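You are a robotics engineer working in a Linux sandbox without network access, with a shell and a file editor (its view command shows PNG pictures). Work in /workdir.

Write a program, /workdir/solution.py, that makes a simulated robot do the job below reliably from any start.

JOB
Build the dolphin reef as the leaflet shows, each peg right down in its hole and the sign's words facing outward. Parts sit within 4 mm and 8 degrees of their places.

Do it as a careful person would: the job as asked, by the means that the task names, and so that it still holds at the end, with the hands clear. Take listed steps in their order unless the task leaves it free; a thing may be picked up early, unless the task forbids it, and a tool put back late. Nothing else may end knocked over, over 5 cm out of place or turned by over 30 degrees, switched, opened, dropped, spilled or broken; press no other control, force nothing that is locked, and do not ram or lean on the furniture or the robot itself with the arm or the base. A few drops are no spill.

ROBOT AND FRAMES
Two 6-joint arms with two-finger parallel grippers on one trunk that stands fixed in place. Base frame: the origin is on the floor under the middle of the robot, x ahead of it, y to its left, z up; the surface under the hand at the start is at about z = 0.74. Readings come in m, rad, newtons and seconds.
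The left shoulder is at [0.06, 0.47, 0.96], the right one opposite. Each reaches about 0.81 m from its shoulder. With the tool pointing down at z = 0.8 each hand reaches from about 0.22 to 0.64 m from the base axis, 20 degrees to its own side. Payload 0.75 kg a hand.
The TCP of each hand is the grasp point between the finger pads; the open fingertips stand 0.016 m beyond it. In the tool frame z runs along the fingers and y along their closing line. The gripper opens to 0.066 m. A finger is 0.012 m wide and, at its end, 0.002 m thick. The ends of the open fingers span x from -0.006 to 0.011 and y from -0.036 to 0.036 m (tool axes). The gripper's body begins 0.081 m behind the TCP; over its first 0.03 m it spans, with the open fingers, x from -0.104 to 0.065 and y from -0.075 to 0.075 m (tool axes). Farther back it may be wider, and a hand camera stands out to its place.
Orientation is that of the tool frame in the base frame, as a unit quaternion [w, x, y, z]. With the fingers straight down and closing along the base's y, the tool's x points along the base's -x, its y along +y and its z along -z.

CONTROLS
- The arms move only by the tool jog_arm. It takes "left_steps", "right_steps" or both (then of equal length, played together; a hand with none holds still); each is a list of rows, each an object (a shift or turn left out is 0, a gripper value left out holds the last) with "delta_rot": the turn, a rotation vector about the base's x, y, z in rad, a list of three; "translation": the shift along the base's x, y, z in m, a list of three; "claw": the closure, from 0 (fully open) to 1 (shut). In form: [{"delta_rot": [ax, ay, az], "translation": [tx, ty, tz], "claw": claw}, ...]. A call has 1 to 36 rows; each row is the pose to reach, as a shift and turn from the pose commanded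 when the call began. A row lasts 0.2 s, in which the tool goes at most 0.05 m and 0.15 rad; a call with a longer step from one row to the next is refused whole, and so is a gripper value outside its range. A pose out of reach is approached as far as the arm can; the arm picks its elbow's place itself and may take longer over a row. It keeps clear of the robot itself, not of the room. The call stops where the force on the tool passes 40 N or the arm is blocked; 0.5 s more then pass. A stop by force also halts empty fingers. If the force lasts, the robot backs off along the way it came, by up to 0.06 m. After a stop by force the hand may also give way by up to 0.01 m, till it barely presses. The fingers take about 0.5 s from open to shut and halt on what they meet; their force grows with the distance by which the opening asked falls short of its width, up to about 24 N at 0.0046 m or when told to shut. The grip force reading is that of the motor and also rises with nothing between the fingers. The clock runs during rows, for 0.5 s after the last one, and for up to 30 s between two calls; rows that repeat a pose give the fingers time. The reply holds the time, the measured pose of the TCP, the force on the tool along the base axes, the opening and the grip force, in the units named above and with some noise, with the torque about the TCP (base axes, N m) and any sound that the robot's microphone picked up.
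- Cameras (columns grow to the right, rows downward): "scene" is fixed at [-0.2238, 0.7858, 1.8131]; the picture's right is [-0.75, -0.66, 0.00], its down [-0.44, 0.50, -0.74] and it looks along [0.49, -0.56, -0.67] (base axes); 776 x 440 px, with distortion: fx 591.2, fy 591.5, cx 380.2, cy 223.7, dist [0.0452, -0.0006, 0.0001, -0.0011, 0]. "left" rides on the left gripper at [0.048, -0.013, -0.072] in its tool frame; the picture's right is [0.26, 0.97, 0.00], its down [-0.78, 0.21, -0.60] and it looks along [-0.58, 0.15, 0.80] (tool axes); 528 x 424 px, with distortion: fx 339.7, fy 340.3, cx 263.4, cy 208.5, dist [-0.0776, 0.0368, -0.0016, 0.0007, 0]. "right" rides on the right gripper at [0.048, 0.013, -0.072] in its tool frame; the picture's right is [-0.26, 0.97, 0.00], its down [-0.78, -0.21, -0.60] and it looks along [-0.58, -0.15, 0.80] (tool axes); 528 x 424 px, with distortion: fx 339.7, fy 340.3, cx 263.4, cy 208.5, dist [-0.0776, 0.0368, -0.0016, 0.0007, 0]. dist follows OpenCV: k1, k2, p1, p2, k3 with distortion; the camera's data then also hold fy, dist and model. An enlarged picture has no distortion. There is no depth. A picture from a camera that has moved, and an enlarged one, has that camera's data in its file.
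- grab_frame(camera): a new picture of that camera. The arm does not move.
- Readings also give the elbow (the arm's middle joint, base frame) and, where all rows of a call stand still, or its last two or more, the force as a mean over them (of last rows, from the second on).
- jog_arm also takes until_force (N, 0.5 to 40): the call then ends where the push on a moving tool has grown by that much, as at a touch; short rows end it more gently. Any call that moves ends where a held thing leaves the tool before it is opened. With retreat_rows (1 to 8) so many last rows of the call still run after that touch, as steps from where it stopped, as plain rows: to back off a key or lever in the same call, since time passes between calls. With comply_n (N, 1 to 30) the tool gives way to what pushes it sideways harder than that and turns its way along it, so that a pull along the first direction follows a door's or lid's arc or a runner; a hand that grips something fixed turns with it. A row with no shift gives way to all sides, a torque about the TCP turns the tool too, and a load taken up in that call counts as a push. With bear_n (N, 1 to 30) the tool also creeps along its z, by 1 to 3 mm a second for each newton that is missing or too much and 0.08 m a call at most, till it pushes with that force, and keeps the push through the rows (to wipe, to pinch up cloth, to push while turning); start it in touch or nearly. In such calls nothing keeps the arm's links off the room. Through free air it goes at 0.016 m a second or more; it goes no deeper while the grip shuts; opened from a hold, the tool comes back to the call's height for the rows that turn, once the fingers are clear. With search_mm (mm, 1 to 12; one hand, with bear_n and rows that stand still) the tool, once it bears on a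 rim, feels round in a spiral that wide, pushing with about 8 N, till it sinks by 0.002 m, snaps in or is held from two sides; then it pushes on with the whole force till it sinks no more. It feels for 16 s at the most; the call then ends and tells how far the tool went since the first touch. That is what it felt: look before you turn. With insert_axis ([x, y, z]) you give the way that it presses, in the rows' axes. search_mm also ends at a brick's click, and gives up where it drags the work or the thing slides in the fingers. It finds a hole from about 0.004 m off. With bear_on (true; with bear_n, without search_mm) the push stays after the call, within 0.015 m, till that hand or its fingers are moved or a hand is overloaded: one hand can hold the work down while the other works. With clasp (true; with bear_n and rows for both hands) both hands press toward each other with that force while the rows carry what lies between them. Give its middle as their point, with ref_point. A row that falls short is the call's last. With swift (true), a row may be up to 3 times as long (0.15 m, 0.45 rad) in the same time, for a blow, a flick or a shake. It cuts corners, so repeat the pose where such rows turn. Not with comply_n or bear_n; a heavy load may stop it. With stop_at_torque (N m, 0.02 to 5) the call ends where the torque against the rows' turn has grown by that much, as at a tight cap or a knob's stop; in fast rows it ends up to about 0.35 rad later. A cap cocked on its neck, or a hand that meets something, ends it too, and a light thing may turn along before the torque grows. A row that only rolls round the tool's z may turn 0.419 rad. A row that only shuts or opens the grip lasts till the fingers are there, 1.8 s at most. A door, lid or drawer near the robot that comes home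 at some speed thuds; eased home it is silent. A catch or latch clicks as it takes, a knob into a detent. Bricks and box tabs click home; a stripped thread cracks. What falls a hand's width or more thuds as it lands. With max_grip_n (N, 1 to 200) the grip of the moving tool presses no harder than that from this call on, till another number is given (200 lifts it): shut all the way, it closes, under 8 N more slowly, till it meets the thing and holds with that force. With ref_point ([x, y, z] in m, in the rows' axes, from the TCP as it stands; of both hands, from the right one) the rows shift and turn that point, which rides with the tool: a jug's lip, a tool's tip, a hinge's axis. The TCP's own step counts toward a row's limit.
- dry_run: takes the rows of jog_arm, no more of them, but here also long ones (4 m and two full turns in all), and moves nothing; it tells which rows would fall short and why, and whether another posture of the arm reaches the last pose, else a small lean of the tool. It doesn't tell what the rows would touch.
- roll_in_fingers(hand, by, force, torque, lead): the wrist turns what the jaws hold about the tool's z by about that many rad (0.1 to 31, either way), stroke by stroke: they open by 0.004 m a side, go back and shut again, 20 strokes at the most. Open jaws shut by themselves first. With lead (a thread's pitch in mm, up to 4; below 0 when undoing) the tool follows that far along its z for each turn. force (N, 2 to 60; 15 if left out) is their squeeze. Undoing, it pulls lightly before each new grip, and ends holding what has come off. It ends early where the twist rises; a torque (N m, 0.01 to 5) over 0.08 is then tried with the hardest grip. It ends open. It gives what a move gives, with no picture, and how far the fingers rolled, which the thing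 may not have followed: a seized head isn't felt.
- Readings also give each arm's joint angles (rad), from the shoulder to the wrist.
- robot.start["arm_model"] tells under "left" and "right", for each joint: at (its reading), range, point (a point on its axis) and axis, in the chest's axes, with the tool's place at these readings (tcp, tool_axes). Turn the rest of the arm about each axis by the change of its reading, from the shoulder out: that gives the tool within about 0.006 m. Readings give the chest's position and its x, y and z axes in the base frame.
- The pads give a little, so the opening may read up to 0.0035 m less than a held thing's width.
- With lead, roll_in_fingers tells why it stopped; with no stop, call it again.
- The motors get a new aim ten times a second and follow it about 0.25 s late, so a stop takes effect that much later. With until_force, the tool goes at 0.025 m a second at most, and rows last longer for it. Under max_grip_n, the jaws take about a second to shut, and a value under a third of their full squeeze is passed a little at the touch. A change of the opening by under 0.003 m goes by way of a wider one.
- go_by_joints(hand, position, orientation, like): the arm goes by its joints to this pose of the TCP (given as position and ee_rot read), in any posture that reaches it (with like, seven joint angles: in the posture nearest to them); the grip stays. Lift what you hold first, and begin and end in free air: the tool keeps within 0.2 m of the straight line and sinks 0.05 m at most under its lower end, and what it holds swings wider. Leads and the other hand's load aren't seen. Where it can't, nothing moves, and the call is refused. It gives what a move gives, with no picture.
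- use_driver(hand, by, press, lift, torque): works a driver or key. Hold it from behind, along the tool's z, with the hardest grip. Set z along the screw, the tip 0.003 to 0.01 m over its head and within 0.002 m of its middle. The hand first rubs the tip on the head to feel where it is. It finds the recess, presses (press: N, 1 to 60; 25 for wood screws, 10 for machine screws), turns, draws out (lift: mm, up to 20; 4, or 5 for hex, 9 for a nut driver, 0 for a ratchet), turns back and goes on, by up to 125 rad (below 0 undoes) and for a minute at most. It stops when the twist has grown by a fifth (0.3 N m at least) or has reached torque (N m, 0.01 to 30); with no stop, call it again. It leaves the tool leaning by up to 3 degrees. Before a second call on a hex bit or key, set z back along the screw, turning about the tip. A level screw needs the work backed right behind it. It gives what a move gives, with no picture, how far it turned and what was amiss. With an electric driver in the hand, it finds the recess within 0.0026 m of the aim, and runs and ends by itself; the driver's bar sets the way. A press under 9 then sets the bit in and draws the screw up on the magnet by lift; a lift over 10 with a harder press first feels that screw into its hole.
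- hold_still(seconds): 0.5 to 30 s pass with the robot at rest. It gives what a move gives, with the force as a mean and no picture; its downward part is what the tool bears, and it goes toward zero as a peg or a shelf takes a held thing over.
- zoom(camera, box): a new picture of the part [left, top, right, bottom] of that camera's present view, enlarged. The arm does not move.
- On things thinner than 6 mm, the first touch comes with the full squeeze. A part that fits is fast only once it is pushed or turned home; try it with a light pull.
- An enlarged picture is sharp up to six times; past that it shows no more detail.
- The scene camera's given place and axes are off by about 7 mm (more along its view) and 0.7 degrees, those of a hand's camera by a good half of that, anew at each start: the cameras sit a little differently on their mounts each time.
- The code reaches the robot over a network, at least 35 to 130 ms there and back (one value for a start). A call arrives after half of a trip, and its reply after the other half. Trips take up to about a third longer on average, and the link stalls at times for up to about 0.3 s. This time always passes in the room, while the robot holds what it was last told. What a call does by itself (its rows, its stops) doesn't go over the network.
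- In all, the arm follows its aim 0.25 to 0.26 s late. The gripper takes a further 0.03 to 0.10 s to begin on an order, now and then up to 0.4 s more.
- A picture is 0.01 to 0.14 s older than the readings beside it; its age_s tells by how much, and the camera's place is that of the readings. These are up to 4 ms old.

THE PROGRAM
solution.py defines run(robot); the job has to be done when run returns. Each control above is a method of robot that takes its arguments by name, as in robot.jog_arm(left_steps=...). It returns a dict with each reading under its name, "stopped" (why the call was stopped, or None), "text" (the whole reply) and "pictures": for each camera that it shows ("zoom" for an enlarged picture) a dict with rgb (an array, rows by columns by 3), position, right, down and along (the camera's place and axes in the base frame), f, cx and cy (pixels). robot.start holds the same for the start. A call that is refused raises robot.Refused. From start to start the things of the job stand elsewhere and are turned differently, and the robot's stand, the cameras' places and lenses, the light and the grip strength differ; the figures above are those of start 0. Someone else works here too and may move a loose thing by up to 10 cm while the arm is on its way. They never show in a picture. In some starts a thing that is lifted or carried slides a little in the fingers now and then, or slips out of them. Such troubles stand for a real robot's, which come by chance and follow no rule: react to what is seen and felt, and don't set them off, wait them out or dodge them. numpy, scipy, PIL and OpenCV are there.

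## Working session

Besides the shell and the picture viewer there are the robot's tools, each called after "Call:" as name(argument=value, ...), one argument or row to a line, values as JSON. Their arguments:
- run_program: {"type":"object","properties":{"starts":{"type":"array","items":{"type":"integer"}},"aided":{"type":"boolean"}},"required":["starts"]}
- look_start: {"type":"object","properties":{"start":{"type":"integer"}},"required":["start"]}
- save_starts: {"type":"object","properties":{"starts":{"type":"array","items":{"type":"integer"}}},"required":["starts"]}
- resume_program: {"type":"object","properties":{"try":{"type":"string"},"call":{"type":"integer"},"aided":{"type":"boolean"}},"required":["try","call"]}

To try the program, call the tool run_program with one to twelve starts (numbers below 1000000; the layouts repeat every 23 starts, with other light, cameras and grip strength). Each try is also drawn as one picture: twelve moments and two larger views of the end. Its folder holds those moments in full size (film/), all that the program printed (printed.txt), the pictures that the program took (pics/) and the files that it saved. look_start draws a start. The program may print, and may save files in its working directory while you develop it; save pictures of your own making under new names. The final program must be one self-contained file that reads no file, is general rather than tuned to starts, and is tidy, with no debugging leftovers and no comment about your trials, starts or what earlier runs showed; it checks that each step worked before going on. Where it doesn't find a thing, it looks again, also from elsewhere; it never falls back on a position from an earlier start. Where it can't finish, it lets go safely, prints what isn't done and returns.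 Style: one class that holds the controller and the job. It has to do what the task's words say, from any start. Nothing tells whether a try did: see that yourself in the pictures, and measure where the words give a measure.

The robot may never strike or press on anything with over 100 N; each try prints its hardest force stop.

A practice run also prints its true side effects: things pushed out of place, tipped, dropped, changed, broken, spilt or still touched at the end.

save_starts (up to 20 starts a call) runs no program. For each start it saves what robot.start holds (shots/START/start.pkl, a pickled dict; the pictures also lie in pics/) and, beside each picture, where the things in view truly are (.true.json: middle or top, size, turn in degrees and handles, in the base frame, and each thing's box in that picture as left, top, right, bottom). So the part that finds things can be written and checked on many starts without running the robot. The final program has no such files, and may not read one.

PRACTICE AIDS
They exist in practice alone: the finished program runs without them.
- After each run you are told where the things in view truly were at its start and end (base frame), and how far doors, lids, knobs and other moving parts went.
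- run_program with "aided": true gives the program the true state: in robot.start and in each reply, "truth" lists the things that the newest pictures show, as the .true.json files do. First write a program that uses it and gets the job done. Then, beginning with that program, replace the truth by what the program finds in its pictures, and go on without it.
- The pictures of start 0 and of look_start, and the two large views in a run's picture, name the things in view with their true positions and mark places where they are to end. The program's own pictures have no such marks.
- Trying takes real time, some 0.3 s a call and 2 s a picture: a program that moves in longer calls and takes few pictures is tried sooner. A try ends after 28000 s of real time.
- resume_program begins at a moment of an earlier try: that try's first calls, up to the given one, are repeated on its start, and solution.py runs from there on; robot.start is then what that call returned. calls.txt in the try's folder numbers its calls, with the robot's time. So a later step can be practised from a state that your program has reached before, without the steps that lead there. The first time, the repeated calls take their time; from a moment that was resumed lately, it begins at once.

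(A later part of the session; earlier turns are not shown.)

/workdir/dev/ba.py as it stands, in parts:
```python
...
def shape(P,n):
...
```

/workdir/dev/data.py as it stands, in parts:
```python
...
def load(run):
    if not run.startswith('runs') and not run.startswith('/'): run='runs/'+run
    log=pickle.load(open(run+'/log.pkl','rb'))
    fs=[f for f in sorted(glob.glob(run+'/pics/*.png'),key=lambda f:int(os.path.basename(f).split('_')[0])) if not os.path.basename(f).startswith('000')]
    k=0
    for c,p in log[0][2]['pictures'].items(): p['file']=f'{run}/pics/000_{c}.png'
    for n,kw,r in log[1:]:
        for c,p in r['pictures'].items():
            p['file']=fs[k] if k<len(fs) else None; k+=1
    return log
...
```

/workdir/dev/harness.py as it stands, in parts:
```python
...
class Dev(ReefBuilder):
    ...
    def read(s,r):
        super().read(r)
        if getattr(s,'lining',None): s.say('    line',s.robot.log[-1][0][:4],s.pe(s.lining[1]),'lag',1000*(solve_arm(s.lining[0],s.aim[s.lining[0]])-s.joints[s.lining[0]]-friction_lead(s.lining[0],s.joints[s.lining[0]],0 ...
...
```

Call:
run_program(
  starts=[230,231,232,233,234,235,236,237,238,239,240,241],
)

```text
start 230: the program ran to its end; ended at 904 s after 509 calls; force stops 0; side effects: none; picture: runs/026_start230/film.png
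truly, at the start (base frame, m): orange coral middle [0.449, 0.286, 0.779], turned -87.0 degrees; pink coral middle [0.454, 0.186, 0.774], turned -87.0 degrees; green seaweed middle [0.354, 0.392, 0.781], turned 110.0 degrees; tall wave middle [0.549, 0.425, 0.763], turned -5.0 degrees; medium wave middle [0.684, 0.184, 0.792], turned -84.0 degrees; short wave middle [0.687, 0.404, 0.749], turned -50.0 degrees; pegged turtle middle [0.308, -0.12, 0.759], turned -140.0 degrees; title sign middle [0.401, -0.336, 0.766], turned -96.0 degrees; large leaping dolphin middle [0.57, -0.403, 0.804], turned -96.0 degrees; medium leaping dolphin middle [0.49, -0.344, 0.802], turned -96.0 degrees; small leaping dolphin middle [0.476, -0.473, 0.798], turned -96.0 degrees; reef base middle [0.548, -0.058, 0.761], turned -90.0 degrees; drying board middle [0.479, -0.403, 0.764], turned -96.0 degrees; drying board middle [0.537, 0.241, 0.75], turned -87.0 degrees
truly, at the end (base frame, m): orange coral middle [0.611, -0.043, 0.801], turned -90.0 degrees; pink coral middle [0.537, -0.173, 0.796], turned 90.0 degrees; green seaweed middle [0.541, 0.075, 0.81], turned -90.0 degrees; tall wave middle [0.604, -0.123, 0.838], turned -90.0 degrees; medium wave middle [0.577, 0.02, 0.822], turned -89.0 degrees; short wave middle [0.537, -0.085, 0.804], turned -90.0 degrees; pegged turtle middle [0.499, 0.006, 0.788], turned -90.0 degrees; title sign middle [0.479, -0.095, 0.788], turned -90.0 degrees; large leaping dolphin middle [0.605, -0.113, 0.923], turned -91.0 degrees; medium leaping dolphin middle [0.577, 0.028, 0.888], turned -89.0 degrees; small leaping dolphin middle [0.537, -0.078, 0.85], turned -91.0 degrees; hammer snout middle [0.459, 0.484, 0.747], turned -84.0 degrees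; drying board middle [0.482, -0.401, 0.764], turned -97.0 degrees; side fin middle [0.459, 0.567, 0.748], turned -90.0 degrees; hinge pin middle [0.579, 0.495, 0.761], turned -80.0 degrees; hinge pin middle [0.578, 0.538, 0.761], turned -90.0 degrees
The dolphin reef is built.

start 231: the program ran to its end; ended at 917 s after 496 calls; force stops 0; side effects: none; picture: runs/026_start231/film.png
truly, at the start (base frame, m): orange coral middle [0.455, 0.363, 0.779], turned -94.0 degrees; pink coral middle [0.449, 0.263, 0.774], turned -94.0 degrees; green seaweed middle [0.364, 0.279, 0.781], turned -57.0 degrees; tall wave middle [0.365, 0.058, 0.809], turned -71.0 degrees; medium wave middle [0.714, 0.302, 0.792], turned -110.0 degrees; short wave middle [0.669, 0.187, 0.775], turned 172.0 degrees; pegged turtle middle [0.304, -0.399, 0.759], turned -50.0 degrees; title sign middle [0.501, -0.25, 0.766], turned -95.0 degrees; large leaping dolphin middle [0.67, -0.314, 0.804], turned -95.0 degrees; medium leaping dolphin middle [0.59, -0.256, 0.802], turned -95.0 degrees; small leaping dolphin middle [0.579, -0.385, 0.798], turned -95.0 degrees; reef base middle [0.548, -0.008, 0.761], turned -90.0 degrees; drying board middle [0.58, -0.316, 0.764], turned -95.0 degrees; drying board middle [0.537, 0.308, 0.75], turned -94.0 degrees
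truly, at the end (base frame, m): orange coral middle [0.611, 0.007, 0.801], turned -89.0 degrees; pink coral middle [0.537, -0.123, 0.796], turned 90.0 degrees; green seaweed middle [0.541, 0.125, 0.81], turned 90.0 degrees; tall wave middle [0.604, -0.073, 0.838], turned -91.0 degrees; medium wave middle [0.577, 0.07, 0.822], turned -90.0 degrees; short wave middle [0.537, -0.035, 0.804], turned -90.0 degrees; pegged turtle middle [0.499, 0.056, 0.788], turned -91.0 degrees; title sign middle [0.479, -0.045, 0.788], turned -90.0 degrees; large leaping dolphin middle [0.604, -0.063, 0.923], turned -91.0 degrees; medium leaping dolphin middle [0.577, 0.078, 0.888], turned -90.0 degrees; small leaping dolphin middle [0.538, -0.028, 0.85], turned -90.0 degrees; hammer snout middle [0.459, 0.534, 0.747], turned -84.0 degrees; side fin middle [0.459, 0.617, 0.748], turned -90.0 degrees; hinge pin middle [0.578, 0.544, 0.761], turned -90.0 degrees; hinge pin middle [0.578, 0.588, 0.761], turned -90.0 degrees; drying board middle [0.537, 0.308, 0.75], turned -94.0 degrees
The dolphin reef is built.

start 232: the program ran to its end; ended at 1063 s after 560 calls; force stops 0; side effects: none; picture: runs/026_start232/film.png
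truly, at the start (base frame, m): orange coral middle [0.448, 0.28, 0.779], turned -88.0 degrees; pink coral middle [0.452, 0.18, 0.774], turned -88.0 degrees; green seaweed middle [0.414, 0.385, 0.781], turned 67.0 degrees; tall wave middle [0.588, 0.37, 0.809], turned 164.0 degrees; medium wave middle [0.718, 0.188, 0.792], turned 13.0 degrees; short wave middle [0.752, 0.346, 0.775], turned -59.0 degrees; pegged turtle middle [0.717, -0.383, 0.759], turned -106.0 degrees; title sign middle [0.446, -0.316, 0.766], turned -106.0 degrees; large leaping dolphin middle [0.601, -0.41, 0.804], turned -106.0 degrees; medium leaping dolphin middle [0.533, -0.338, 0.802], turned -106.0 degrees; small leaping dolphin middle [0.497, -0.463, 0.798], turned -106.0 degrees; drying board middle [0.535, 0.233, 0.75], turned -88.0 degrees; reef base middle [0.548, -0.058, 0.761], turned -90.0 degrees; drying board middle [0.511, -0.395, 0.764], turned -106.0 degrees
truly, at the end (base frame, m): orange coral middle [0.611, -0.043, 0.801], turned 90.0 degrees; pink coral middle [0.537, -0.173, 0.796], turned -90.0 degrees; green seaweed middle [0.541, 0.075, 0.81], turned -90.0 degrees; tall wave middle [0.604, -0.123, 0.838], turned -90.0 degrees; medium wave middle [0.577, 0.02, 0.822], turned -90.0 degrees; short wave middle [0.537, -0.085, 0.804], turned -90.0 degrees; pegged turtle middle [0.499, 0.005, 0.788], turned -91.0 degrees; title sign middle [0.479, -0.095, 0.788], turned -90.0 degrees; large leaping dolphin middle [0.604, -0.113, 0.923], turned -91.0 degrees; medium leaping dolphin middle [0.577, 0.027, 0.888], turned -90.0 degrees; small leaping dolphin middle [0.538, -0.078, 0.85], turned -91.0 degrees; hammer snout middle [0.459, 0.484, 0.747], turned -84.0 degrees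; side fin middle [0.459, 0.567, 0.748], turned -90.0 degrees; drying board middle [0.515, -0.393, 0.764], turned -107.0 degrees; hinge pin middle [0.578, 0.626, 0.761], turned -90.0 degrees; peg block middle [0.604, 0.56, 0.753], turned -90.0 degrees
Trouble: the right hand has no good hold of the turtle.
The dolphin reef is built.

start 233: the program ran to its end; ended at 1022 s after 540 calls; force stops 0; side effects: none; picture: runs/026_start233/film.png
truly, at the start (base frame, m): orange coral middle [0.434, 0.335, 0.779], turned -89.0 degrees; pink coral middle [0.435, 0.235, 0.774], turned -89.0 degrees; green seaweed middle [0.582, 0.457, 0.781], turned 136.0 degrees; tall wave middle [0.628, 0.481, 0.78], turned 91.0 degrees; medium wave middle [0.669, 0.191, 0.792], turned 0.0 degrees; short wave middle [0.689, 0.298, 0.775], turned 122.0 degrees; pegged turtle middle [0.717, -0.271, 0.759], turned -108.0 degrees; title sign middle [0.437, -0.316, 0.766], turned -81.0 degrees; large leaping dolphin middle [0.617, -0.337, 0.804], turned -81.0 degrees; medium leaping dolphin middle [0.526, -0.3, 0.802], turned -81.0 degrees; drying board middle [0.519, 0.286, 0.75], turned -89.0 degrees; reef base middle [0.548, -0.008, 0.761], turned -90.0 degrees; drying board middle [0.53, -0.36, 0.764], turned -81.0 degrees
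truly, at the end (base frame, m): orange coral middle [0.611, 0.007, 0.801], turned 91.0 degrees; pink coral middle [0.537, -0.123, 0.796], turned -90.0 degrees; green seaweed middle [0.541, 0.125, 0.81], turned 90.0 degrees; tall wave middle [0.604, -0.073, 0.838], turned -92.0 degrees; medium wave middle [0.577, 0.07, 0.822], turned -91.0 degrees; short wave middle [0.537, -0.035, 0.804], turned -90.0 degrees; pegged turtle middle [0.499, 0.055, 0.788], turned -90.0 degrees; title sign middle [0.479, -0.045, 0.788], turned -90.0 degrees; large leaping dolphin middle [0.605, -0.063, 0.923], turned -92.0 degrees; medium leaping dolphin middle [0.577, 0.078, 0.888], turned -92.0 degrees; small leaping dolphin middle [0.538, -0.029, 0.85], turned -90.0 degrees; hammer snout middle [0.459, 0.534, 0.747], turned -84.0 degrees; side fin middle [0.459, 0.617, 0.748], turned -90.0 degrees; drying board middle [0.533, -0.358, 0.764], turned -81.0 degrees; hinge pin middle [0.578, 0.544, 0.761], turned -90.0 degrees; hinge pin middle [0.578, 0.588, 0.761], turned -90.0 degrees
The dolphin reef is built.

start 234: the program ran to its end; ended at 820 s after 467 calls; force stops 0; side effects: none; picture: runs/026_start234/film.png
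truly, at the start (base frame, m): orange coral middle [0.464, 0.231, 0.779], turned -88.0 degrees; pink coral middle [0.468, 0.131, 0.774], turned -88.0 degrees; green seaweed middle [0.57, 0.34, 0.781], turned -33.0 degrees; tall wave middle [0.29, 0.075, 0.809], turned 43.0 degrees; medium wave middle [0.396, -0.025, 0.792], turned -122.0 degrees; short wave middle [0.727, 0.293, 0.775], turned -13.0 degrees; pegged turtle middle [0.264, -0.206, 0.759], turned 53.0 degrees; title sign middle [0.482, -0.406, 0.766], turned -90.0 degrees; large leaping dolphin middle [0.657, -0.455, 0.804], turned -90.0 degrees; medium leaping dolphin middle [0.572, -0.404, 0.802], turned -90.0 degrees; small leaping dolphin middle [0.571, -0.534, 0.798], turned -90.0 degrees; drying board middle [0.567, -0.464, 0.764], turned -90.0 degrees; reef base middle [0.548, -0.108, 0.761], turned -90.0 degrees; drying board middle [0.551, 0.184, 0.75], turned -88.0 degrees
truly, at the end (base frame, m): orange coral middle [0.611, -0.093, 0.801], turned -90.0 degrees; pink coral middle [0.537, -0.223, 0.796], turned -90.0 degrees; green seaweed middle [0.541, 0.025, 0.81], turned -90.0 degrees; tall wave middle [0.604, -0.173, 0.838], turned -90.0 degrees; medium wave middle [0.577, -0.03, 0.822], turned -90.0 degrees; short wave middle [0.537, -0.135, 0.804], turned -90.0 degrees; pegged turtle middle [0.499, -0.044, 0.788], turned -90.0 degrees; title sign middle [0.479, -0.145, 0.788], turned -90.0 degrees; large leaping dolphin middle [0.604, -0.163, 0.923], turned -89.0 degrees; medium leaping dolphin middle [0.578, -0.022, 0.888], turned -90.0 degrees; small leaping dolphin middle [0.537, -0.128, 0.85], turned -91.0 degrees; hammer snout middle [0.459, 0.435, 0.747], turned -84.0 degrees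; side fin middle [0.459, 0.517, 0.748], turned -90.0 degrees; side fin middle [0.464, 0.602, 0.748], turned -90.0 degrees; hinge pin middle [0.578, 0.488, 0.761], turned -90.0 degrees; hinge pin middle [0.578, 0.444, 0.761], turned -90.0 degrees
The dolphin reef is built.

start 235: the program ran to its end; ended at 890 s after 486 calls; force stops 0; side effects: none; picture: runs/026_start235/film.png
truly, at the start (base frame, m): orange coral middle [0.463, 0.294, 0.779], turned -93.0 degrees; pink coral middle [0.459, 0.194, 0.774], turned -93.0 degrees; green seaweed middle [0.365, 0.345, 0.781], turned -145.0 degrees; tall wave middle [0.56, 0.434, 0.78], turned 95.0 degrees; medium wave middle [0.302, 0.261, 0.792], turned 116.0 degrees; short wave middle [0.666, 0.393, 0.749], turned -13.0 degrees; pegged turtle middle [0.299, -0.449, 0.759], turned 98.0 degrees; title sign middle [0.414, -0.303, 0.766], turned -92.0 degrees; large leaping dolphin middle [0.588, -0.356, 0.804], turned -92.0 degrees; medium leaping dolphin middle [0.504, -0.304, 0.802], turned -92.0 degrees; small leaping dolphin middle [0.5, -0.433, 0.798], turned -92.0 degrees; reef base middle [0.548, -0.058, 0.761], turned -90.0 degrees; drying board middle [0.497, -0.364, 0.764], turned -92.0 degrees; drying board middle [0.546, 0.241, 0.75], turned -93.0 degrees
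truly, at the end (base frame, m): orange coral middle [0.611, -0.043, 0.801], turned 90.0 degrees; pink coral middle [0.537, -0.173, 0.796], turned -90.0 degrees; green seaweed middle [0.541, 0.075, 0.81], turned -90.0 degrees; tall wave middle [0.604, -0.123, 0.838], turned -90.0 degrees; medium wave middle [0.577, 0.02, 0.822], turned -90.0 degrees; short wave middle [0.537, -0.085, 0.804], turned -90.0 degrees; pegged turtle middle [0.499, 0.006, 0.788], turned -90.0 degrees; title sign middle [0.479, -0.095, 0.788], turned -90.0 degrees; large leaping dolphin middle [0.604, -0.113, 0.923], turned -91.0 degrees; medium leaping dolphin middle [0.577, 0.028, 0.888], turned -90.0 degrees; small leaping dolphin middle [0.538, -0.078, 0.85], turned -90.0 degrees; hammer snout middle [0.459, 0.484, 0.747], turned -84.0 degrees; side fin middle [0.459, 0.567, 0.748], turned -90.0 degrees; drying board middle [0.502, -0.361, 0.764], turned -92.0 degrees; hinge pin middle [0.578, 0.494, 0.761], turned -154.0 degrees; hinge pin middle [0.578, 0.538, 0.761], turned -90.0 degrees
The dolphin reef is built.

start 236: the program ran to its end; ended at 918 s after 478 calls; force stops 0; side effects: none; picture: runs/026_start236/film.png
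truly, at the start (base frame, m): orange coral middle [0.454, 0.35, 0.779], turned -90.0 degrees; pink coral middle [0.454, 0.25, 0.774], turned -90.0 degrees; green seaweed middle [0.548, 0.433, 0.781], turned -76.0 degrees; tall wave middle [0.745, 0.257, 0.809], turned 33.0 degrees; medium wave middle [0.709, 0.431, 0.792], turned 58.0 degrees; short wave middle [0.729, 0.324, 0.775], turned -11.0 degrees; pegged turtle middle [0.443, -0.498, 0.759], turned -92.0 degrees; title sign middle [0.43, -0.263, 0.766], turned -84.0 degrees; large leaping dolphin middle [0.609, -0.293, 0.804], turned -84.0 degrees; medium leaping dolphin middle [0.519, -0.252, 0.802], turned -84.0 degrees; small leaping dolphin middle [0.532, -0.381, 0.798], turned -84.0 degrees; drying board middle [0.52, -0.312, 0.764], turned -84.0 degrees; reef base middle [0.548, -0.008, 0.761], turned -90.0 degrees
truly, at the end (base frame, m): orange coral middle [0.611, 0.007, 0.801], turned 90.0 degrees; pink coral middle [0.537, -0.123, 0.796], turned -90.0 degrees; green seaweed middle [0.541, 0.125, 0.81], turned 90.0 degrees; tall wave middle [0.604, -0.073, 0.838], turned -90.0 degrees; medium wave middle [0.577, 0.07, 0.822], turned -90.0 degrees; short wave middle [0.537, -0.035, 0.804], turned -91.0 degrees; pegged turtle middle [0.499, 0.055, 0.788], turned -90.0 degrees; title sign middle [0.479, -0.045, 0.788], turned -90.0 degrees; large leaping dolphin middle [0.605, -0.063, 0.923], turned -91.0 degrees; medium leaping dolphin middle [0.577, 0.078, 0.888], turned -90.0 degrees; small leaping dolphin middle [0.537, -0.028, 0.85], turned -91.0 degrees; hammer snout middle [0.459, 0.534, 0.747], turned -84.0 degrees; side fin middle [0.459, 0.617, 0.748], turned -90.0 degrees; drying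 board middle [0.521, -0.312, 0.764], turned -84.0 degrees; hinge pin middle [0.578, 0.544, 0.761], turned -90.0 degrees; hinge pin middle [0.578, 0.588, 0.761], turned -90.0 degrees
The dolphin reef is built.

start 237: the program ran to its end; ended at 867 s after 492 calls; force stops 0; side effects: none; picture: runs/026_start237/film.png
truly, at the start (base frame, m): orange coral middle [0.396, 0.379, 0.779], turned -98.0 degrees; pink coral middle [0.383, 0.279, 0.774], turned -98.0 degrees; green seaweed middle [0.37, 0.082, 0.781], turned -47.0 degrees; tall wave middle [0.535, 0.508, 0.749], turned -179.0 degrees; medium wave middle [0.357, 0.006, 0.792], turned 144.0 degrees; short wave middle [0.452, 0.186, 0.775], turned 177.0 degrees; pegged turtle middle [0.373, -0.155, 0.759], turned -68.0 degrees; title sign middle [0.444, -0.296, 0.766], turned -101.0 degrees; large leaping dolphin middle [0.607, -0.375, 0.804], turned -101.0 degrees; medium leaping dolphin middle [0.532, -0.31, 0.802], turned -101.0 degrees; small leaping dolphin middle [0.508, -0.438, 0.798], turned -101.0 degrees; drying board middle [0.516, -0.368, 0.764], turned -101.0 degrees; reef base middle [0.548, -0.008, 0.761], turned -90.0 degrees; drying board middle [0.474, 0.318, 0.75], turned -98.0 degrees
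truly, at the end (base frame, m): orange coral middle [0.611, 0.007, 0.801], turned 90.0 degrees; pink coral middle [0.537, -0.123, 0.796], turned 90.0 degrees; green seaweed middle [0.541, 0.125, 0.81], turned -90.0 degrees; tall wave middle [0.604, -0.073, 0.838], turned -91.0 degrees; medium wave middle [0.577, 0.07, 0.822], turned -90.0 degrees; short wave middle [0.537, -0.035, 0.804], turned -90.0 degrees; pegged turtle middle [0.499, 0.056, 0.788], turned -89.0 degrees; title sign middle [0.479, -0.045, 0.788], turned -90.0 degrees; large leaping dolphin middle [0.605, -0.063, 0.923], turned -93.0 degrees; medium leaping dolphin middle [0.577, 0.078, 0.888], turned -90.0 degrees; small leaping dolphin middle [0.538, -0.029, 0.85], turned -91.0 degrees; hammer snout middle [0.455, 0.532, 0.747], turned -86.0 degrees; drying board middle [0.517, -0.368, 0.764], turned -101.0 degrees; side fin middle [0.459, 0.617, 0.748], turned -90.0 degrees; drying board middle [0.474, 0.318, 0.75], turned -97.0 degrees; hinge pin middle [0.579, 0.544, 0.761], turned -93.0 degrees
The dolphin reef is built.

start 238: the program ran to its end; ended at 976 s after 559 calls; force stops 0; side effects: none; picture: runs/026_start238/film.png
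truly, at the start (base frame, m): orange coral middle [0.504, 0.3, 0.779], turned -90.0 degrees; pink coral middle [0.504, 0.2, 0.774], turned -90.0 degrees; green seaweed middle [0.41, 0.101, 0.781], turned -179.0 degrees; tall wave middle [0.773, 0.357, 0.809], turned -47.0 degrees; medium wave middle [0.754, 0.29, 0.792], turned 6.0 degrees; short wave middle [0.338, 0.335, 0.775], turned -122.0 degrees; pegged turtle middle [0.39, -0.305, 0.759], turned -134.0 degrees; title sign middle [0.519, -0.356, 0.766], turned -81.0 degrees; large leaping dolphin middle [0.699, -0.375, 0.804], turned -81.0 degrees; medium leaping dolphin middle [0.607, -0.34, 0.802], turned -81.0 degrees; small leaping dolphin middle [0.628, -0.468, 0.798], turned -81.0 degrees; reef base middle [0.598, -0.058, 0.761], turned -90.0 degrees; drying board middle [0.589, 0.25, 0.75], turned -90.0 degrees
truly, at the end (base frame, m): orange coral middle [0.661, -0.043, 0.801], turned -90.0 degrees; pink coral middle [0.587, -0.174, 0.796], turned -90.0 degrees; green seaweed middle [0.591, 0.075, 0.81], turned 90.0 degrees; tall wave middle [0.654, -0.123, 0.838], turned -90.0 degrees; medium wave middle [0.627, 0.02, 0.822], turned -91.0 degrees; short wave middle [0.587, -0.085, 0.804], turned -90.0 degrees; pegged turtle middle [0.549, 0.006, 0.788], turned -91.0 degrees; title sign middle [0.529, -0.095, 0.788], turned -90.0 degrees; large leaping dolphin middle [0.654, -0.113, 0.923], turned -90.0 degrees; medium leaping dolphin middle [0.627, 0.028, 0.888], turned -92.0 degrees; small leaping dolphin middle [0.587, -0.078, 0.85], turned -91.0 degrees; side fin middle [0.514, 0.652, 0.748], turned -90.0 degrees; hinge pin middle [0.628, 0.538, 0.761], turned -90.0 degrees; drying board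 middle [0.613, -0.399, 0.764], turned -81.0 degrees
The dolphin reef is built.

start 239: the program ran to its end; ended at 1014 s after 540 calls; force stops 0; side effects: none; picture: runs/026_start239/film.png
truly, at the start (base frame, m): orange coral middle [0.433, 0.285, 0.779], turned -91.0 degrees; pink coral middle [0.431, 0.184, 0.774], turned -91.0 degrees; green seaweed middle [0.302, 0.276, 0.781], turned 87.0 degrees; tall wave middle [0.708, 0.31, 0.809], turned 175.0 degrees; medium wave middle [0.476, 0.411, 0.792], turned -127.0 degrees; short wave middle [0.681, 0.242, 0.775], turned -92.0 degrees; pegged turtle middle [0.343, -0.122, 0.759], turned 157.0 degrees; title sign middle [0.461, -0.375, 0.766], turned -80.0 degrees; large leaping dolphin middle [0.642, -0.393, 0.804], turned -80.0 degrees; medium leaping dolphin middle [0.55, -0.358, 0.802], turned -80.0 degrees; small leaping dolphin middle [0.571, -0.486, 0.798], turned -80.0 degrees; drying board middle [0.517, 0.233, 0.75], turned -91.0 degrees; reef base middle [0.548, -0.058, 0.761], turned -90.0 degrees
truly, at the end (base frame, m): orange coral middle [0.611, -0.043, 0.801], turned 91.0 degrees; pink coral middle [0.537, -0.173, 0.796], turned 90.0 degrees; green seaweed middle [0.541, 0.075, 0.81], turned -90.0 degrees; tall wave middle [0.604, -0.123, 0.838], turned -90.0 degrees; medium wave middle [0.577, 0.02, 0.822], turned -90.0 degrees; short wave middle [0.537, -0.085, 0.804], turned -90.0 degrees; pegged turtle middle [0.499, 0.006, 0.788], turned -90.0 degrees; title sign middle [0.479, -0.095, 0.788], turned -90.0 degrees; large leaping dolphin middle [0.604, -0.113, 0.923], turned -90.0 degrees; medium leaping dolphin middle [0.577, 0.028, 0.888],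 turned -90.0 degrees; small leaping dolphin middle [0.537, -0.078, 0.85], turned -90.0 degrees; hammer snout middle [0.459, 0.484, 0.747], turned -84.0 degrees; side fin middle [0.459, 0.567, 0.748], turned -90.0 degrees; hinge pin middle [0.578, 0.494, 0.761], turned -90.0 degrees; hinge pin middle [0.578, 0.538, 0.761], turned -90.0 degrees; drying board middle [0.556, -0.416, 0.764], turned -81.0 degrees
Trouble: the medium wave cannot be pushed home as it is held.
The dolphin reef is built.

start 240: the program ran to its end; ended at 868 s after 479 calls; force stops 0; side effects: none; picture: runs/026_start240/film.png
truly, at the start (base frame, m): orange coral middle [0.454, 0.3, 0.779], turned -90.0 degrees; pink coral middle [0.454, 0.2, 0.774], turned -90.0 degrees; green seaweed middle [0.507, 0.421, 0.781], turned 131.0 degrees; tall wave middle [0.673, 0.348, 0.809], turned 91.0 degrees; medium wave middle [0.4, 0.142, 0.792], turned 102.0 degrees; short wave middle [0.364, 0.331, 0.775], turned -77.0 degrees; pegged turtle middle [0.338, -0.031, 0.759], turned 117.0 degrees; title sign middle [0.418, -0.346, 0.766], turned -98.0 degrees; large leaping dolphin middle [0.585, -0.417, 0.804], turned -98.0 degrees; medium leaping dolphin middle [0.508, -0.356, 0.802], turned -98.0 degrees; small leaping dolphin middle [0.49, -0.485, 0.798], turned -98.0 degrees; drying board middle [0.539, 0.25, 0.75], turned -90.0 degrees; reef base middle [0.548, -0.058, 0.761], turned -90.0 degrees; drying board middle [0.494, -0.415, 0.764], turned -98.0 degrees
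truly, at the end (base frame, m): orange coral middle [0.611, -0.043, 0.801], turned 90.0 degrees; pink coral middle [0.537, -0.173, 0.796], turned -90.0 degrees; green seaweed middle [0.541, 0.075, 0.81], turned -90.0 degrees; tall wave middle [0.604, -0.123, 0.838], turned -91.0 degrees; medium wave middle [0.577, 0.02, 0.822], turned -90.0 degrees; short wave middle [0.537, -0.085, 0.804], turned -90.0 degrees; pegged turtle middle [0.499, 0.005, 0.788], turned -90.0 degrees; title sign middle [0.479, -0.095, 0.788], turned -90.0 degrees; large leaping dolphin middle [0.604, -0.113, 0.923], turned -92.0 degrees; medium leaping dolphin middle [0.577, 0.028, 0.888], turned -91.0 degrees; small leaping dolphin middle [0.537, -0.078, 0.85], turned -91.0 degrees; hammer snout middle [0.459, 0.484, 0.747], turned -84.0 degrees; drying board middle [0.498, -0.414, 0.764], turned -98.0 degrees; side fin middle [0.459, 0.567, 0.748], turned -90.0 degrees; side fin middle [0.464, 0.652, 0.748], turned -90.0 degrees; small back fin middle [0.632, 0.52, 0.772], turned -90.0 degrees
The dolphin reef is built.

start 241: the program ran to its end; ended at 972 s after 534 calls; force stops 0; side effects: none; picture: runs/026_start241/film.png
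truly, at the start (base frame, m): orange coral middle [0.399, 0.281, 0.779], turned -89.0 degrees; pink coral middle [0.401, 0.181, 0.774], turned -89.0 degrees; green seaweed middle [0.371, 0.069, 0.781], turned 89.0 degrees; tall wave middle [0.485, 0.405, 0.809], turned 83.0 degrees; medium wave middle [0.661, 0.241, 0.749], turned 105.0 degrees; short wave middle [0.737, 0.278, 0.775], turned -56.0 degrees; pegged turtle middle [0.354, -0.509, 0.757], turned -2.0 degrees; title sign middle [0.379, -0.32, 0.766], turned -91.0 degrees; large leaping dolphin middle [0.553, -0.371, 0.804], turned -91.0 degrees; medium leaping dolphin middle [0.469, -0.319, 0.802], turned -91.0 degrees; small leaping dolphin middle [0.467, -0.449, 0.798], turned -91.0 degrees; reef base middle [0.548, -0.058, 0.761], turned -90.0 degrees; drying board middle [0.463, -0.379, 0.764], turned -91.0 degrees; drying board middle [0.485, 0.233, 0.75], turned -89.0 degrees
truly, at the end (base frame, m): orange coral middle [0.611, -0.043, 0.801], turned 91.0 degrees; pink coral middle [0.537, -0.173, 0.796], turned -90.0 degrees; green seaweed middle [0.541, 0.075, 0.81], turned 90.0 degrees; tall wave middle [0.604, -0.123, 0.838], turned -90.0 degrees; medium wave middle [0.577, 0.02, 0.822], turned -90.0 degrees; short wave middle [0.537, -0.085, 0.804], turned -91.0 degrees; pegged turtle middle [0.499, 0.006, 0.788], turned -90.0 degrees; title sign middle [0.479, -0.095, 0.788], turned -90.0 degrees; large leaping dolphin middle [0.604, -0.112, 0.923], turned -91.0 degrees; medium leaping dolphin middle [0.577, 0.028, 0.888], turned -89.0 degrees; small leaping dolphin middle [0.538, -0.078, 0.85], turned -91.0 degrees; drying board middle [0.467, -0.377, 0.764], turned -91.0 degrees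; hammer snout middle [0.459, 0.485, 0.747], turned -84.0 degrees; side fin middle [0.459, 0.567, 0.748], turned -90.0 degrees; hinge pin middle [0.578, 0.494, 0.761], turned -90.0 degrees; hinge pin middle [0.578, 0.538, 0.761], turned -90.0 degrees
Trouble: the medium dolphin cannot be pushed home as it is held.
The dolphin reef is built.
```

View /workdir/runs/026_start237/film.png

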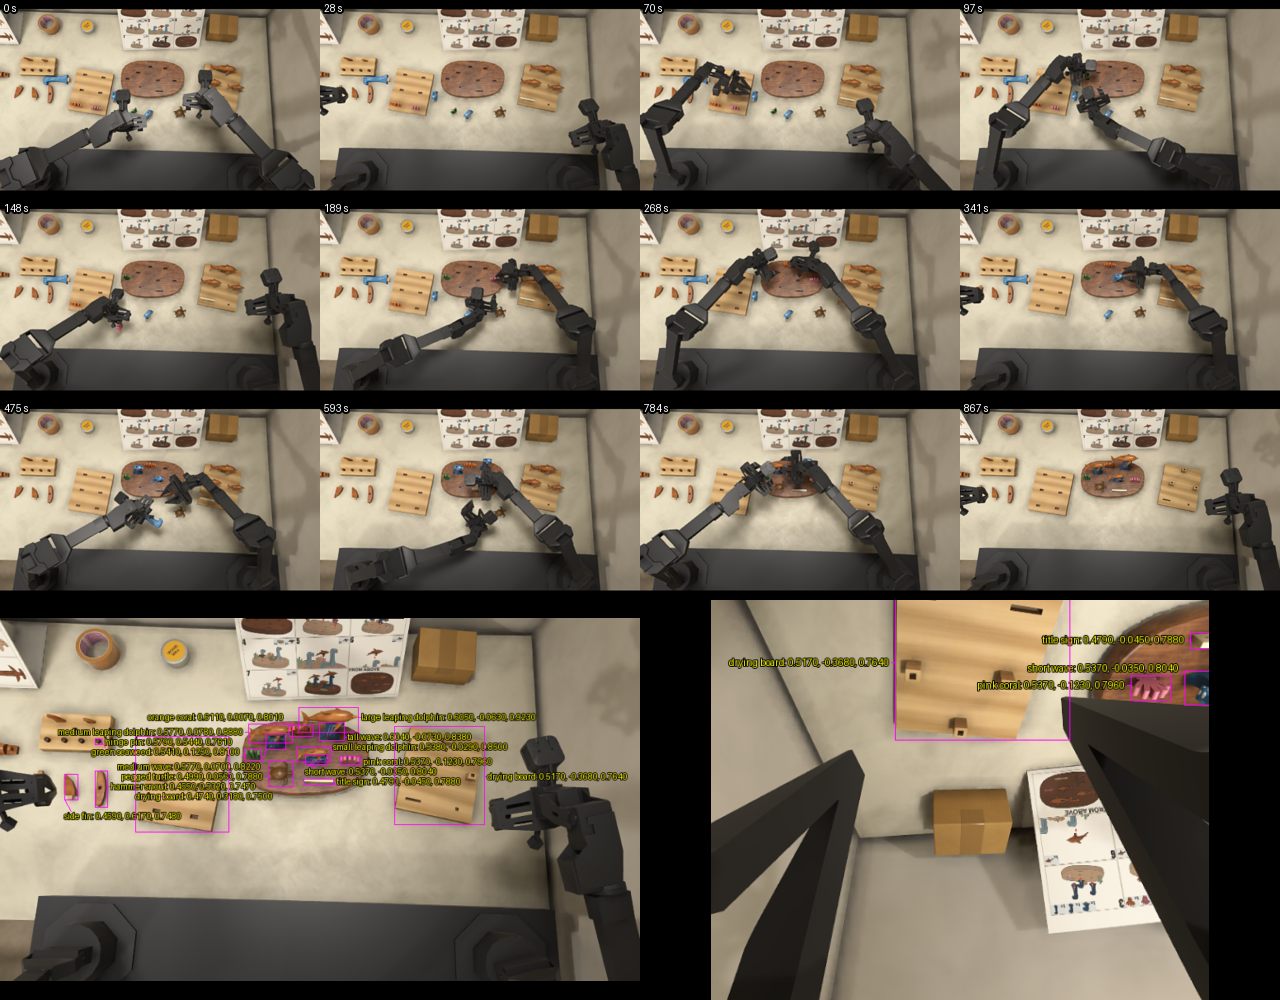

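```bash
cd /workdir; ls runs/026_start237 runs/026_start237/film; ls runs/026_start237/pics | tail -8; tail -5 runs/026_start237/calls.txt | cut -c1-200
```

```text
runs/026_start237:
calls.txt
film
film.png
pics
printed.txt
solution.py

runs/026_start237/film:
00_0s.png
01_28s.png
02_70s.png
03_97s.png
04_148s.png
05_189s.png
06_268s.png
07_341s.png
08_475s.png
09_593s.png
10_784s.png
11_867s.png
530_zoom.json
530_zoom.png
531_zoom.json
531_zoom.png
533_zoom.json
533_zoom.png
538_zoom.json
538_zoom.png
488 855.2 s zoom
489 857.3 s jog_arm
490 861.5 s jog_arm
491 865.1 s jog_arm
492 867.4 s jog_arm
```

```bash
cd /workdir && cat > dev/ends.py <<'E'
import sys, glob, json, cv2, numpy as np
run=sys.argv[1]; tiles=[]
for d in sorted(glob.glob(f'runs/{run}_start*')):
    f=sorted(glob.glob(d+'/pics/*.png'))[-1]
    im=cv2.imread(f); j=json.load(open(f[:-3]+'json'))
    r,dn=np.array(j['right']),np.array(j['down'])
    ang=np.degrees(np.arctan2(r[2],-dn[2]))
    h,w=im.shape[:2]
    M=cv2.getRotationMatrix2D((w/2,h/2),ang,520/w); M[:,2]+=(240-w/2,210-h/2)
    t=cv2.warpAffine(cv2.GaussianBlur(im,(0,0),0.5),M,(480,420)); cv2.putText(t,d.split('start')[1],(5,22),0,0.8,(0,255,255),2); tiles.append(t)
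while len(tiles)%4: tiles.append(np.zeros_like(tiles[0]))
cv2.imwrite('tmp/ends.png',np.vstack([np.hstack(tiles[i:i+4]) for i in range(0,len(tiles),4)]))
E
./py dev/ends.py 026
```

```text
(no output)
```

View /workdir/tmp/ends.png

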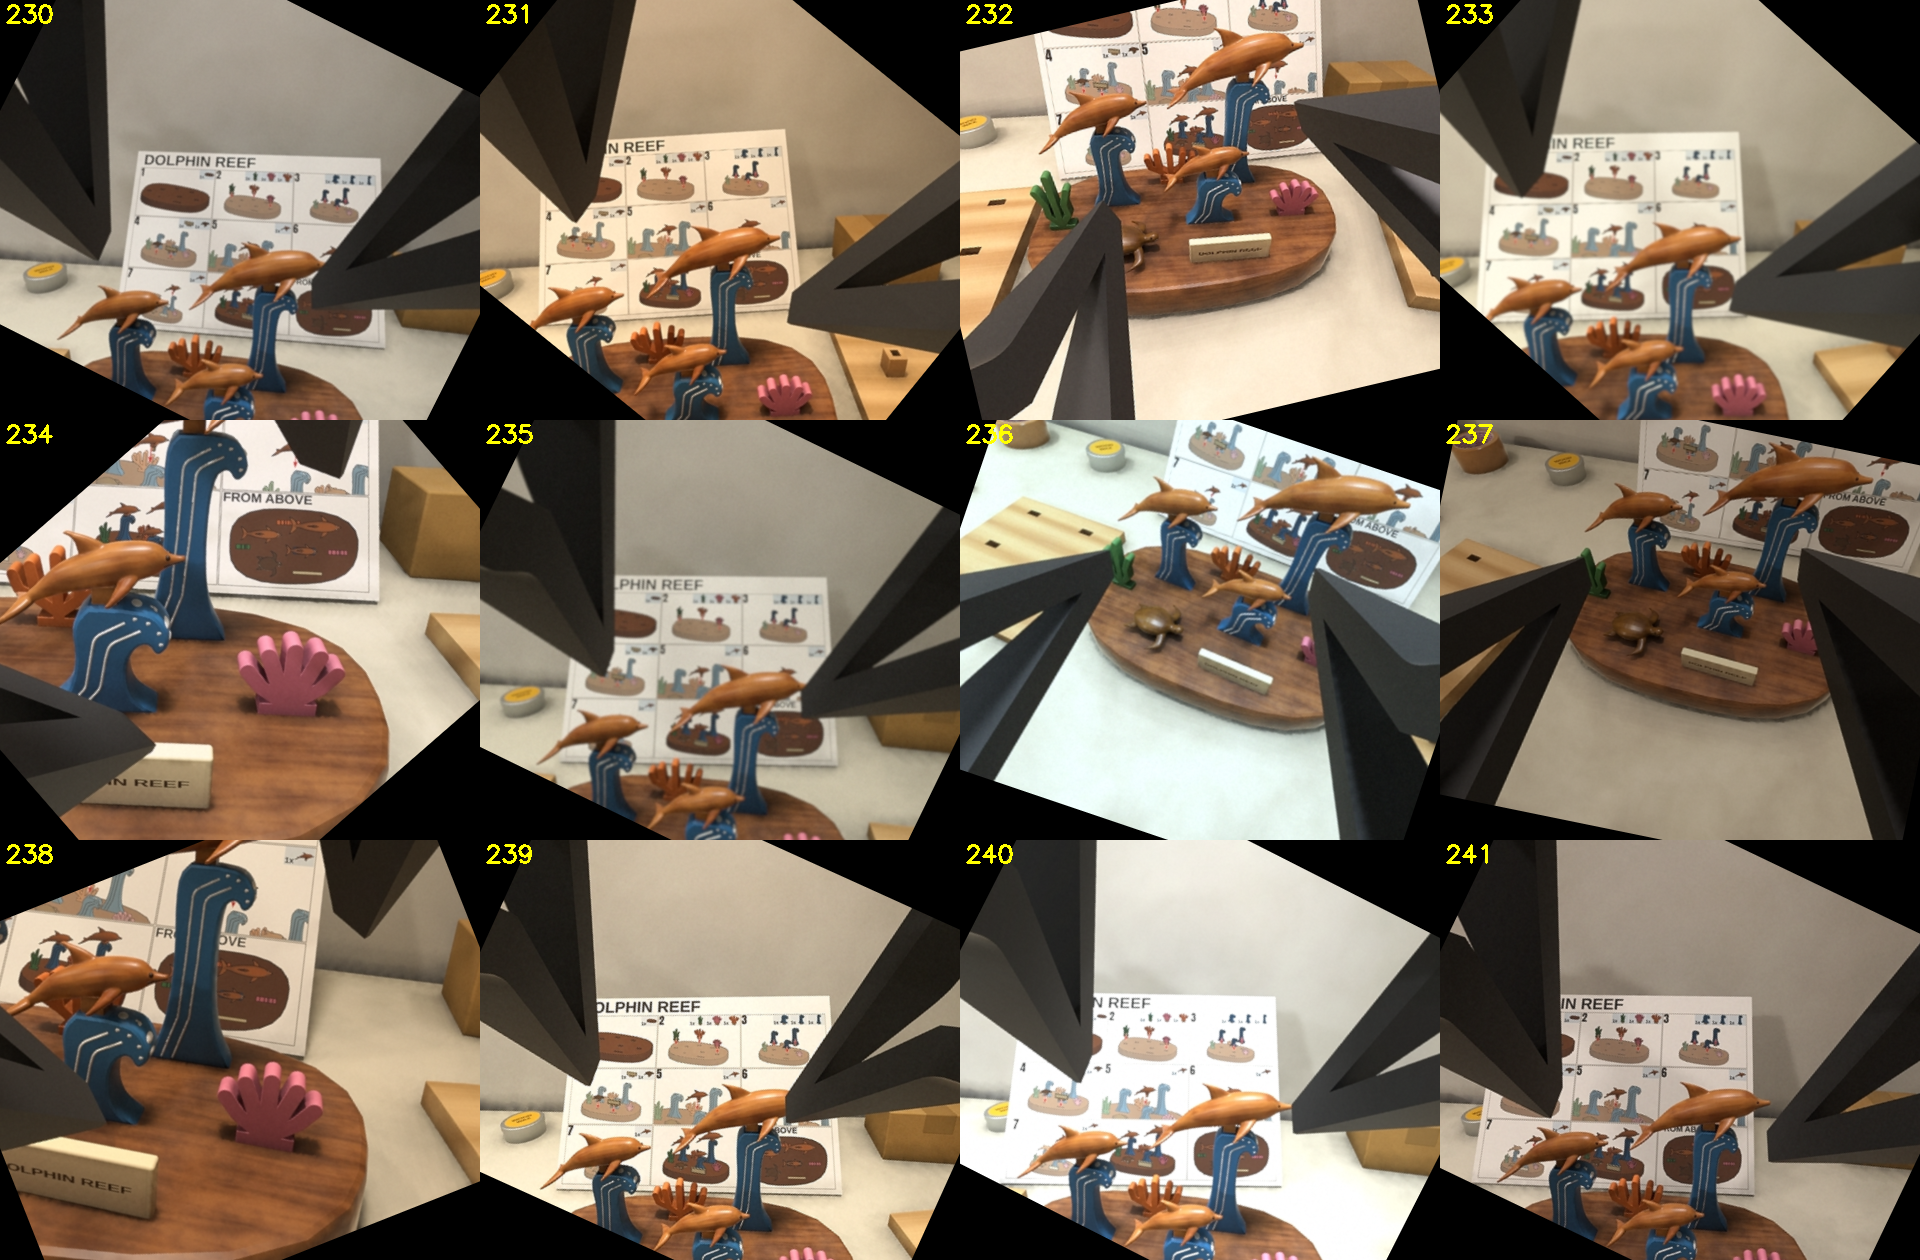

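```bash
cd /workdir && cat > dev/cover.py <<'E'
import glob,re,sys,collections
parts=["seaweed","pink coral","orange coral","short wave","medium wave","tall wave","sign","turtle","small dolphin","medium dolphin","large dolphin"]
miss=collections.Counter(); n=0; Q=collections.defaultdict(list)
for r in sys.argv[1:]:
  for f in sorted(glob.glob(f'runs/{r}_*/dev.txt')):
    t=open(f).read()
    if 'CHECK' not in t: continue
    t=t[t.rindex('CHECK'):]; n+=1
    un=[]
    for p in parts:
        q=[float(x) for x in re.findall(rf'fit#\d+ [lr] {p} ([\d.]+)',t)]
        Q[p]+=q
        if not q: miss[p]+=1; un.append(p)
    print(f.split('/')[1],un)
print(n,dict(miss))
for p in parts: print(p,len(Q[p]),sorted(Q[p])[:5])
E
./py dev/cover.py 023 024 025; cat dev/harness.py | head -120; cat dev/go.py
```

```text
023_start185 ['sign', 'turtle']
023_start186 ['seaweed', 'short wave', 'sign', 'turtle']
023_start188 ['seaweed', 'sign', 'turtle']
023_start190 ['pink coral', 'short wave', 'sign', 'turtle']
023_start191 ['sign', 'turtle']
023_start192 ['short wave', 'turtle']
023_start193 ['seaweed', 'short wave', 'sign', 'turtle']
023_start194 ['seaweed', 'short wave', 'sign', 'turtle']
023_start195 ['seaweed', 'short wave', 'sign', 'turtle']
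023_start196 ['seaweed', 'short wave', 'sign', 'turtle']
024_start184 ['seaweed', 'short wave', 'sign', 'turtle']
024_start189 ['seaweed', 'short wave', 'sign', 'turtle']
024_start197 []
024_start199 ['seaweed', 'short wave', 'sign', 'turtle']
024_start200 ['seaweed', 'short wave', 'sign', 'turtle']
024_start201 ['seaweed', 'short wave', 'sign', 'turtle']
024_start202 ['seaweed', 'short wave', 'sign', 'turtle']
024_start203 ['pink coral']
024_start204 ['seaweed', 'short wave', 'sign', 'turtle']
024_start205 ['seaweed', 'short wave', 'sign', 'turtle']
024_start206 []
025_start208 ['sign', 'turtle']
025_start210 ['sign', 'turtle']
025_start213 ['pink coral']
025_start215 ['seaweed', 'short wave', 'sign', 'turtle']
025_start219 ['seaweed', 'short wave', 'sign', 'turtle']
025_start220 ['sign', 'turtle']
025_start227 ['seaweed', 'short wave', 'sign', 'turtle']
025_start229 ['pink coral']
29 {'sign': 23, 'turtle': 24, 'seaweed': 17, 'short wave': 18, 'pink coral': 4}
seaweed 13 [0.38, 0.39, 0.39, 0.39, 0.46]
pink coral 25 [0.39, 0.43, 0.44, 0.48, 0.48]
orange coral 57 [0.37, 0.38, 0.39, 0.4, 0.4]
short wave 11 [0.44, 0.46, 0.54, 0.57, 0.59]
medium wave 54 [0.24, 0.46, 0.47, 0.48, 0.48]
tall wave 57 [0.47, 0.56, 0.56, 0.57, 0.57]
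sign 6 [0.32, 0.4, 0.43, 0.56, 0.75]
turtle 5 [0.2, 0.23, 0.26, 0.31, 0.31]
small dolphin 58 [0.39, 0.41, 0.41, 0.42, 0.42]
medium dolphin 57 [0.54, 0.54, 0.54, 0.54, 0.56]
large dolphin 58 [0.5, 0.52, 0.52, 0.55, 0.55]


import pickle,time,copy,os,traceback
np.set_printoptions(precision=1,suppress=True,linewidth=200)
TN={'green seaweed':'seaweed','pegged turtle':'turtle','title sign':'sign','large leaping dolphin':'large dolphin','medium leaping dolphin':'medium dolphin','small leaping dolphin':'small dolphin','reef base':'base'}
def tname(t): return ('coral board' if t['centre'][1]>0 else 'dolphin board') if t['name']=='drying board' else TN.get(t['name'],t['name'])
def tw(T): x=to_twist(T); return np.r_[x[:3]/MM,x[3:]/DEG]
class Tap:
    def __init__(s,robot):
        s.robot=robot; s.start=robot.start; s.Refused=robot.Refused; s.log=[]; s.truth={}; s.note('start',{},robot.start)
    def note(s,name,kw,r):
        o={k:v for k,v in r.items() if k!='pictures'}; o['pictures']={c:{k:v for k,v in p.items() if k!='rgb'} for c,p in r.get('pictures',{}).items()}
        s.log.append((name,kw,o))
        if 'left_position' in r: s.last=r
        for t in r.get('truth',[]): s.truth[tname(t)]=t
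    def __getattr__(s,name):
        def f(**kw):
            r=getattr(s.robot,name)(**kw); s.note(name,kw,r); return r
        return f
def overlay(b,view,names=None,scale=1):
    im=cv2.resize(np.clip(view.image[:,:,::-1],0,255).astype(np.uint8),None,fx=scale,fy=scale,interpolation=cv2.INTER_CUBIC)
    for t in b.traces([view],names or b.things()+list(FINGERS),3/scale):
        u=np.round((t.pixels+.5)*scale-.5).astype(int); im[u[:,1],u[:,0]]=(0,0,255) if t.name=='seaweed' else (0,255,0)
    return im
KEEP=('local','parent','bends','cov','joints','opening','aim','grip')
class Dev(ReefBuilder):
    def __init__(s,robot):
        s.t0=time.time(); s.out=open('dev.txt','w'); s.snaps=[]; s.brief=[]; super().__init__(Tap(robot))
    def say(s,*a,loud=False):
        t='[%d %.0fs] '%(len(s.robot.log)-1,s.robot.last['time_s'])+' '.join('%.2f'%x if isinstance(x,(float,np.floating)) else str(x) for x in a); s.out.write(t+'\n'); s.out.flush()
        if loud: print(t)
    def state(s): return copy.deepcopy({k:getattr(s,k) for k in KEEP})
    def look(s,*a,**k):
        v=super().look(*a,**k); v.call=len(s.robot.log)-1; return v
    def fit(s,views,names,*a,**k):
        st=s.state(); cam=views[0].camera; T0={n:s.relative(n,cam)[0] for n in names}; t=time.process_time(); q=super().fit(views,names,*a,**k)
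        s.snaps.append(dict(calls=[v.call for v in views],names=list(names),before=st,after={k:v for k,v in s.state().items() if k!='cov'},q=q))
        if q and 'finger' not in names[0]: s.say('  fit#%d'%(len(s.snaps)-1),cam[0],names[0] if len(names)==1 else 'all',q,tw(inv(T0[names[-1]])@s.relative(names[-1],cam)[0]))
        return q
    def agreement(s,view,name,**k):
        a=super().agreement(view,name,**k); s.ag.append((a,name))
        if k: s.say('  agree',name,a)
        return a
    ag=[]
    def identify(s,view,names,spot,*a):
        st=s.state(); t=time.process_time(); s.ag=[]; ok=super().identify(view,names,spot,*a)
        s.snaps.append(dict(calls=[view.call],names=list(names),spot=spot,before=st,after={k:v for k,v in s.state().items() if k!='cov'},q=sorted(s.ag)[::-1]))
        s.say('  identify#%d'%(len(s.snaps)-1),spot*100,ok,*['%s %.2f'%x[::-1] for x in sorted(s.ag)[::-1][:4]] or [names[0]],'%.1fs'%(time.process_time()-t)); return ok
    def pe(s,part): e=s.peg_error(part); return np.r_[e[:3]/MM,e[3:]/DEG]
    def read(s,r):
        super().read(r)
        if getattr(s,'lining',None): s.say('    line',s.robot.log[-1][0][:4],s.pe(s.lining[1]),'lag',1000*(solve_arm(s.lining[0],s.aim[s.lining[0]])-s.joints[s.lining[0]]-friction_lead(s.lining[0],s.joints[s.lining[0]],0)))
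    def line_up(s,hand,part,*a):
        s.say('   line_up',s.pe(part)); s.lining=hand,part; s.pecks+=1
        try: return super().line_up(hand,part,*a)
        finally: s.lining=None
    pecks=0
    def move_peg(s,hand,part,h,*a,**k): super().move_peg(hand,part,h,*a,**k); s.say('   move_peg',h*1000,s.pe(part),s.robot.last[hand+'_force'])
    def watch_peg(s,hand,part,*a): super().watch_peg(hand,part,*a); s.say('   watch_peg',s.pe(part),'hold',s.inhand(hand))
    def inhand(s,hand): return tw(inv(s.grip[hand].hold@shift(*FINGERTIP))@inv(s.local[s.held(hand)])@shift(*FINGERTIP))
    def check_hold(s,hand,*a,**k): r=super().check_hold(hand,*a,**k); s.say('  hold',s.inhand(hand),s.opening[hand]*1000); return r
    def grasp(s,hand,part,g):
        s.say(' grasp',hand,part,'at',apply(g.pose,FINGERTIP)*1000,'z',g.pose[:3,2],'y',g.pose[:3,1],'open',g.opening*1000); s.hands+=hand[0]
        try: super().grasp(hand,part,g)
        finally: s.say('  closed',s.opening[hand]*1000,'of',g.width*1000,s.inhand(hand) if s.held(hand) else '')
    hands=''
    def plan_pick(s,part):
        t=time.process_time(); r=super().plan_pick(part); s.say(' plan_pick',r[0],r[1],'%.1fs'%(time.process_time()-t)); s.cost=r[0]; return r
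    def travel(s,hand,goal):
        t=time.process_time(); super().travel(hand,goal); s.say('  travel',hand,np.round(goal*10),'gap %.0f'%(1000*s.clearance(hand,s.joints[hand][None])[0]),'%.1fs'%(time.process_time()-t))
    def install(s,part,*a):
        s.say('INSTALL',part); s.pecks=0; s.hands=''; s.cost=0; t=s.robot.last['time_s']
        try: super().install(part,*a); s.say(' SEATED',s.pe(part))
        finally: s.brief.append('%s %.0f %s p%d %.0fs'%(''.join(w[:3] for w in part.split()),s.cost,s.hands,s.pecks,s.robot.last['time_s']-t))
    def hangs_on(s,*a):
        k=len(s.snaps); r=super().hangs_on(*a); s.say('HANG',a[0],r,*[x['q'] for x in s.snaps[k:]]); return r
    def prepare(s): super().prepare(); s.say('PREPARED',s.errors() if s.robot.truth else '')
    def forget(s,n): s.say(' forget',n,'by',traceback.extract_stack()[-2].name); super().forget(n)
    def recover(s,*a): s.say('RECOVER',*a); super().recover(*a)
    def lay_down(s,*a): s.say(' LAY',*a); super().lay_down(*a)
    def inspect(s,*a): s.say(' inspect',*a); super().inspect(*a)
    def check_reef(s):
        s.say('CHECK'); super().check_reef()
        for p in LEAFLET: s.say('  ',p,s.pe(p))
    def attempt(s,step,*a):
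        def f(*a):
            try: step(*a)
            except Exception as e: s.say('FAILED',step.__name__,repr(e),[x.name for x in traceback.extract_tb(e.__traceback__)]); print('[%d]'%(len(s.robot.log)-1),end=' '); raise
        return super().attempt(f,*a)
    def errors(s):
        o=[]
        for n in SHAPES:
            t=s.robot.truth.get(n)
            if n not in s.local: o.append(n+' MISSING'); continue
            if t is None: o.append(n+' no truth'); continue
            T=s.place(n); e=(s.middle(n)-t['centre'])*1000; dy=(np.arctan2(T[1,0],T[0,0])/DEG-t['yaw']+(90 if n in PLANTS else 180))%(180 if n in PLANTS else 360)-(90 if n in PLANTS else 180); dt=np.arccos(min(T[2,2],1))/DEG-t['tilt']
            if norm(e)>6 or abs(dy)>5 or abs(dt)>5: o.append('%s %s yaw %.0f tilt %.0f/%.0f'%(n,e,dy,dt,t['tilt']))
        return '; '.join(o)
    def from_truth(s):
        T=s.robot.truth
        for n in SHAPES:
            if n in T and T[n]['tilt']==0 and n not in s.local:
                P=pose(rz(T[n]['yaw']*DEG),T[n]['centre'])@shift(*-s.solids[n].centre); P[2,3]={'base':.782,'coral board':.76,'dolphin board':.76}.get(n,.76+DRYING[n][1][2]*MM if n in DRYING else .753)
                s.put(n,None,P,(1,1,0.05),(0.02,0.02,0.7))
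        for p,(n,at) in DRYING.items():
            if n not in s.local and p in s.local: s.put(n,None,s.place(p)@shift(*-np.array(at)*MM),(1.5,1.5,0.05),(0.02,0.02,0.7))
    def close(s):
        pickle.dump(s.robot.log,open('log.pkl','wb')); pickle.dump(s.snaps,open('snaps.pkl','wb')); print(' | '.join(s.brief)); print('real %.0f s, cpu %.0f s'%(time.time()-s.t0,time.process_time()))
def run(robot):
    b=Dev(robot)
    try: main(b)
    finally: b.close()
def main(b): b.build()
```

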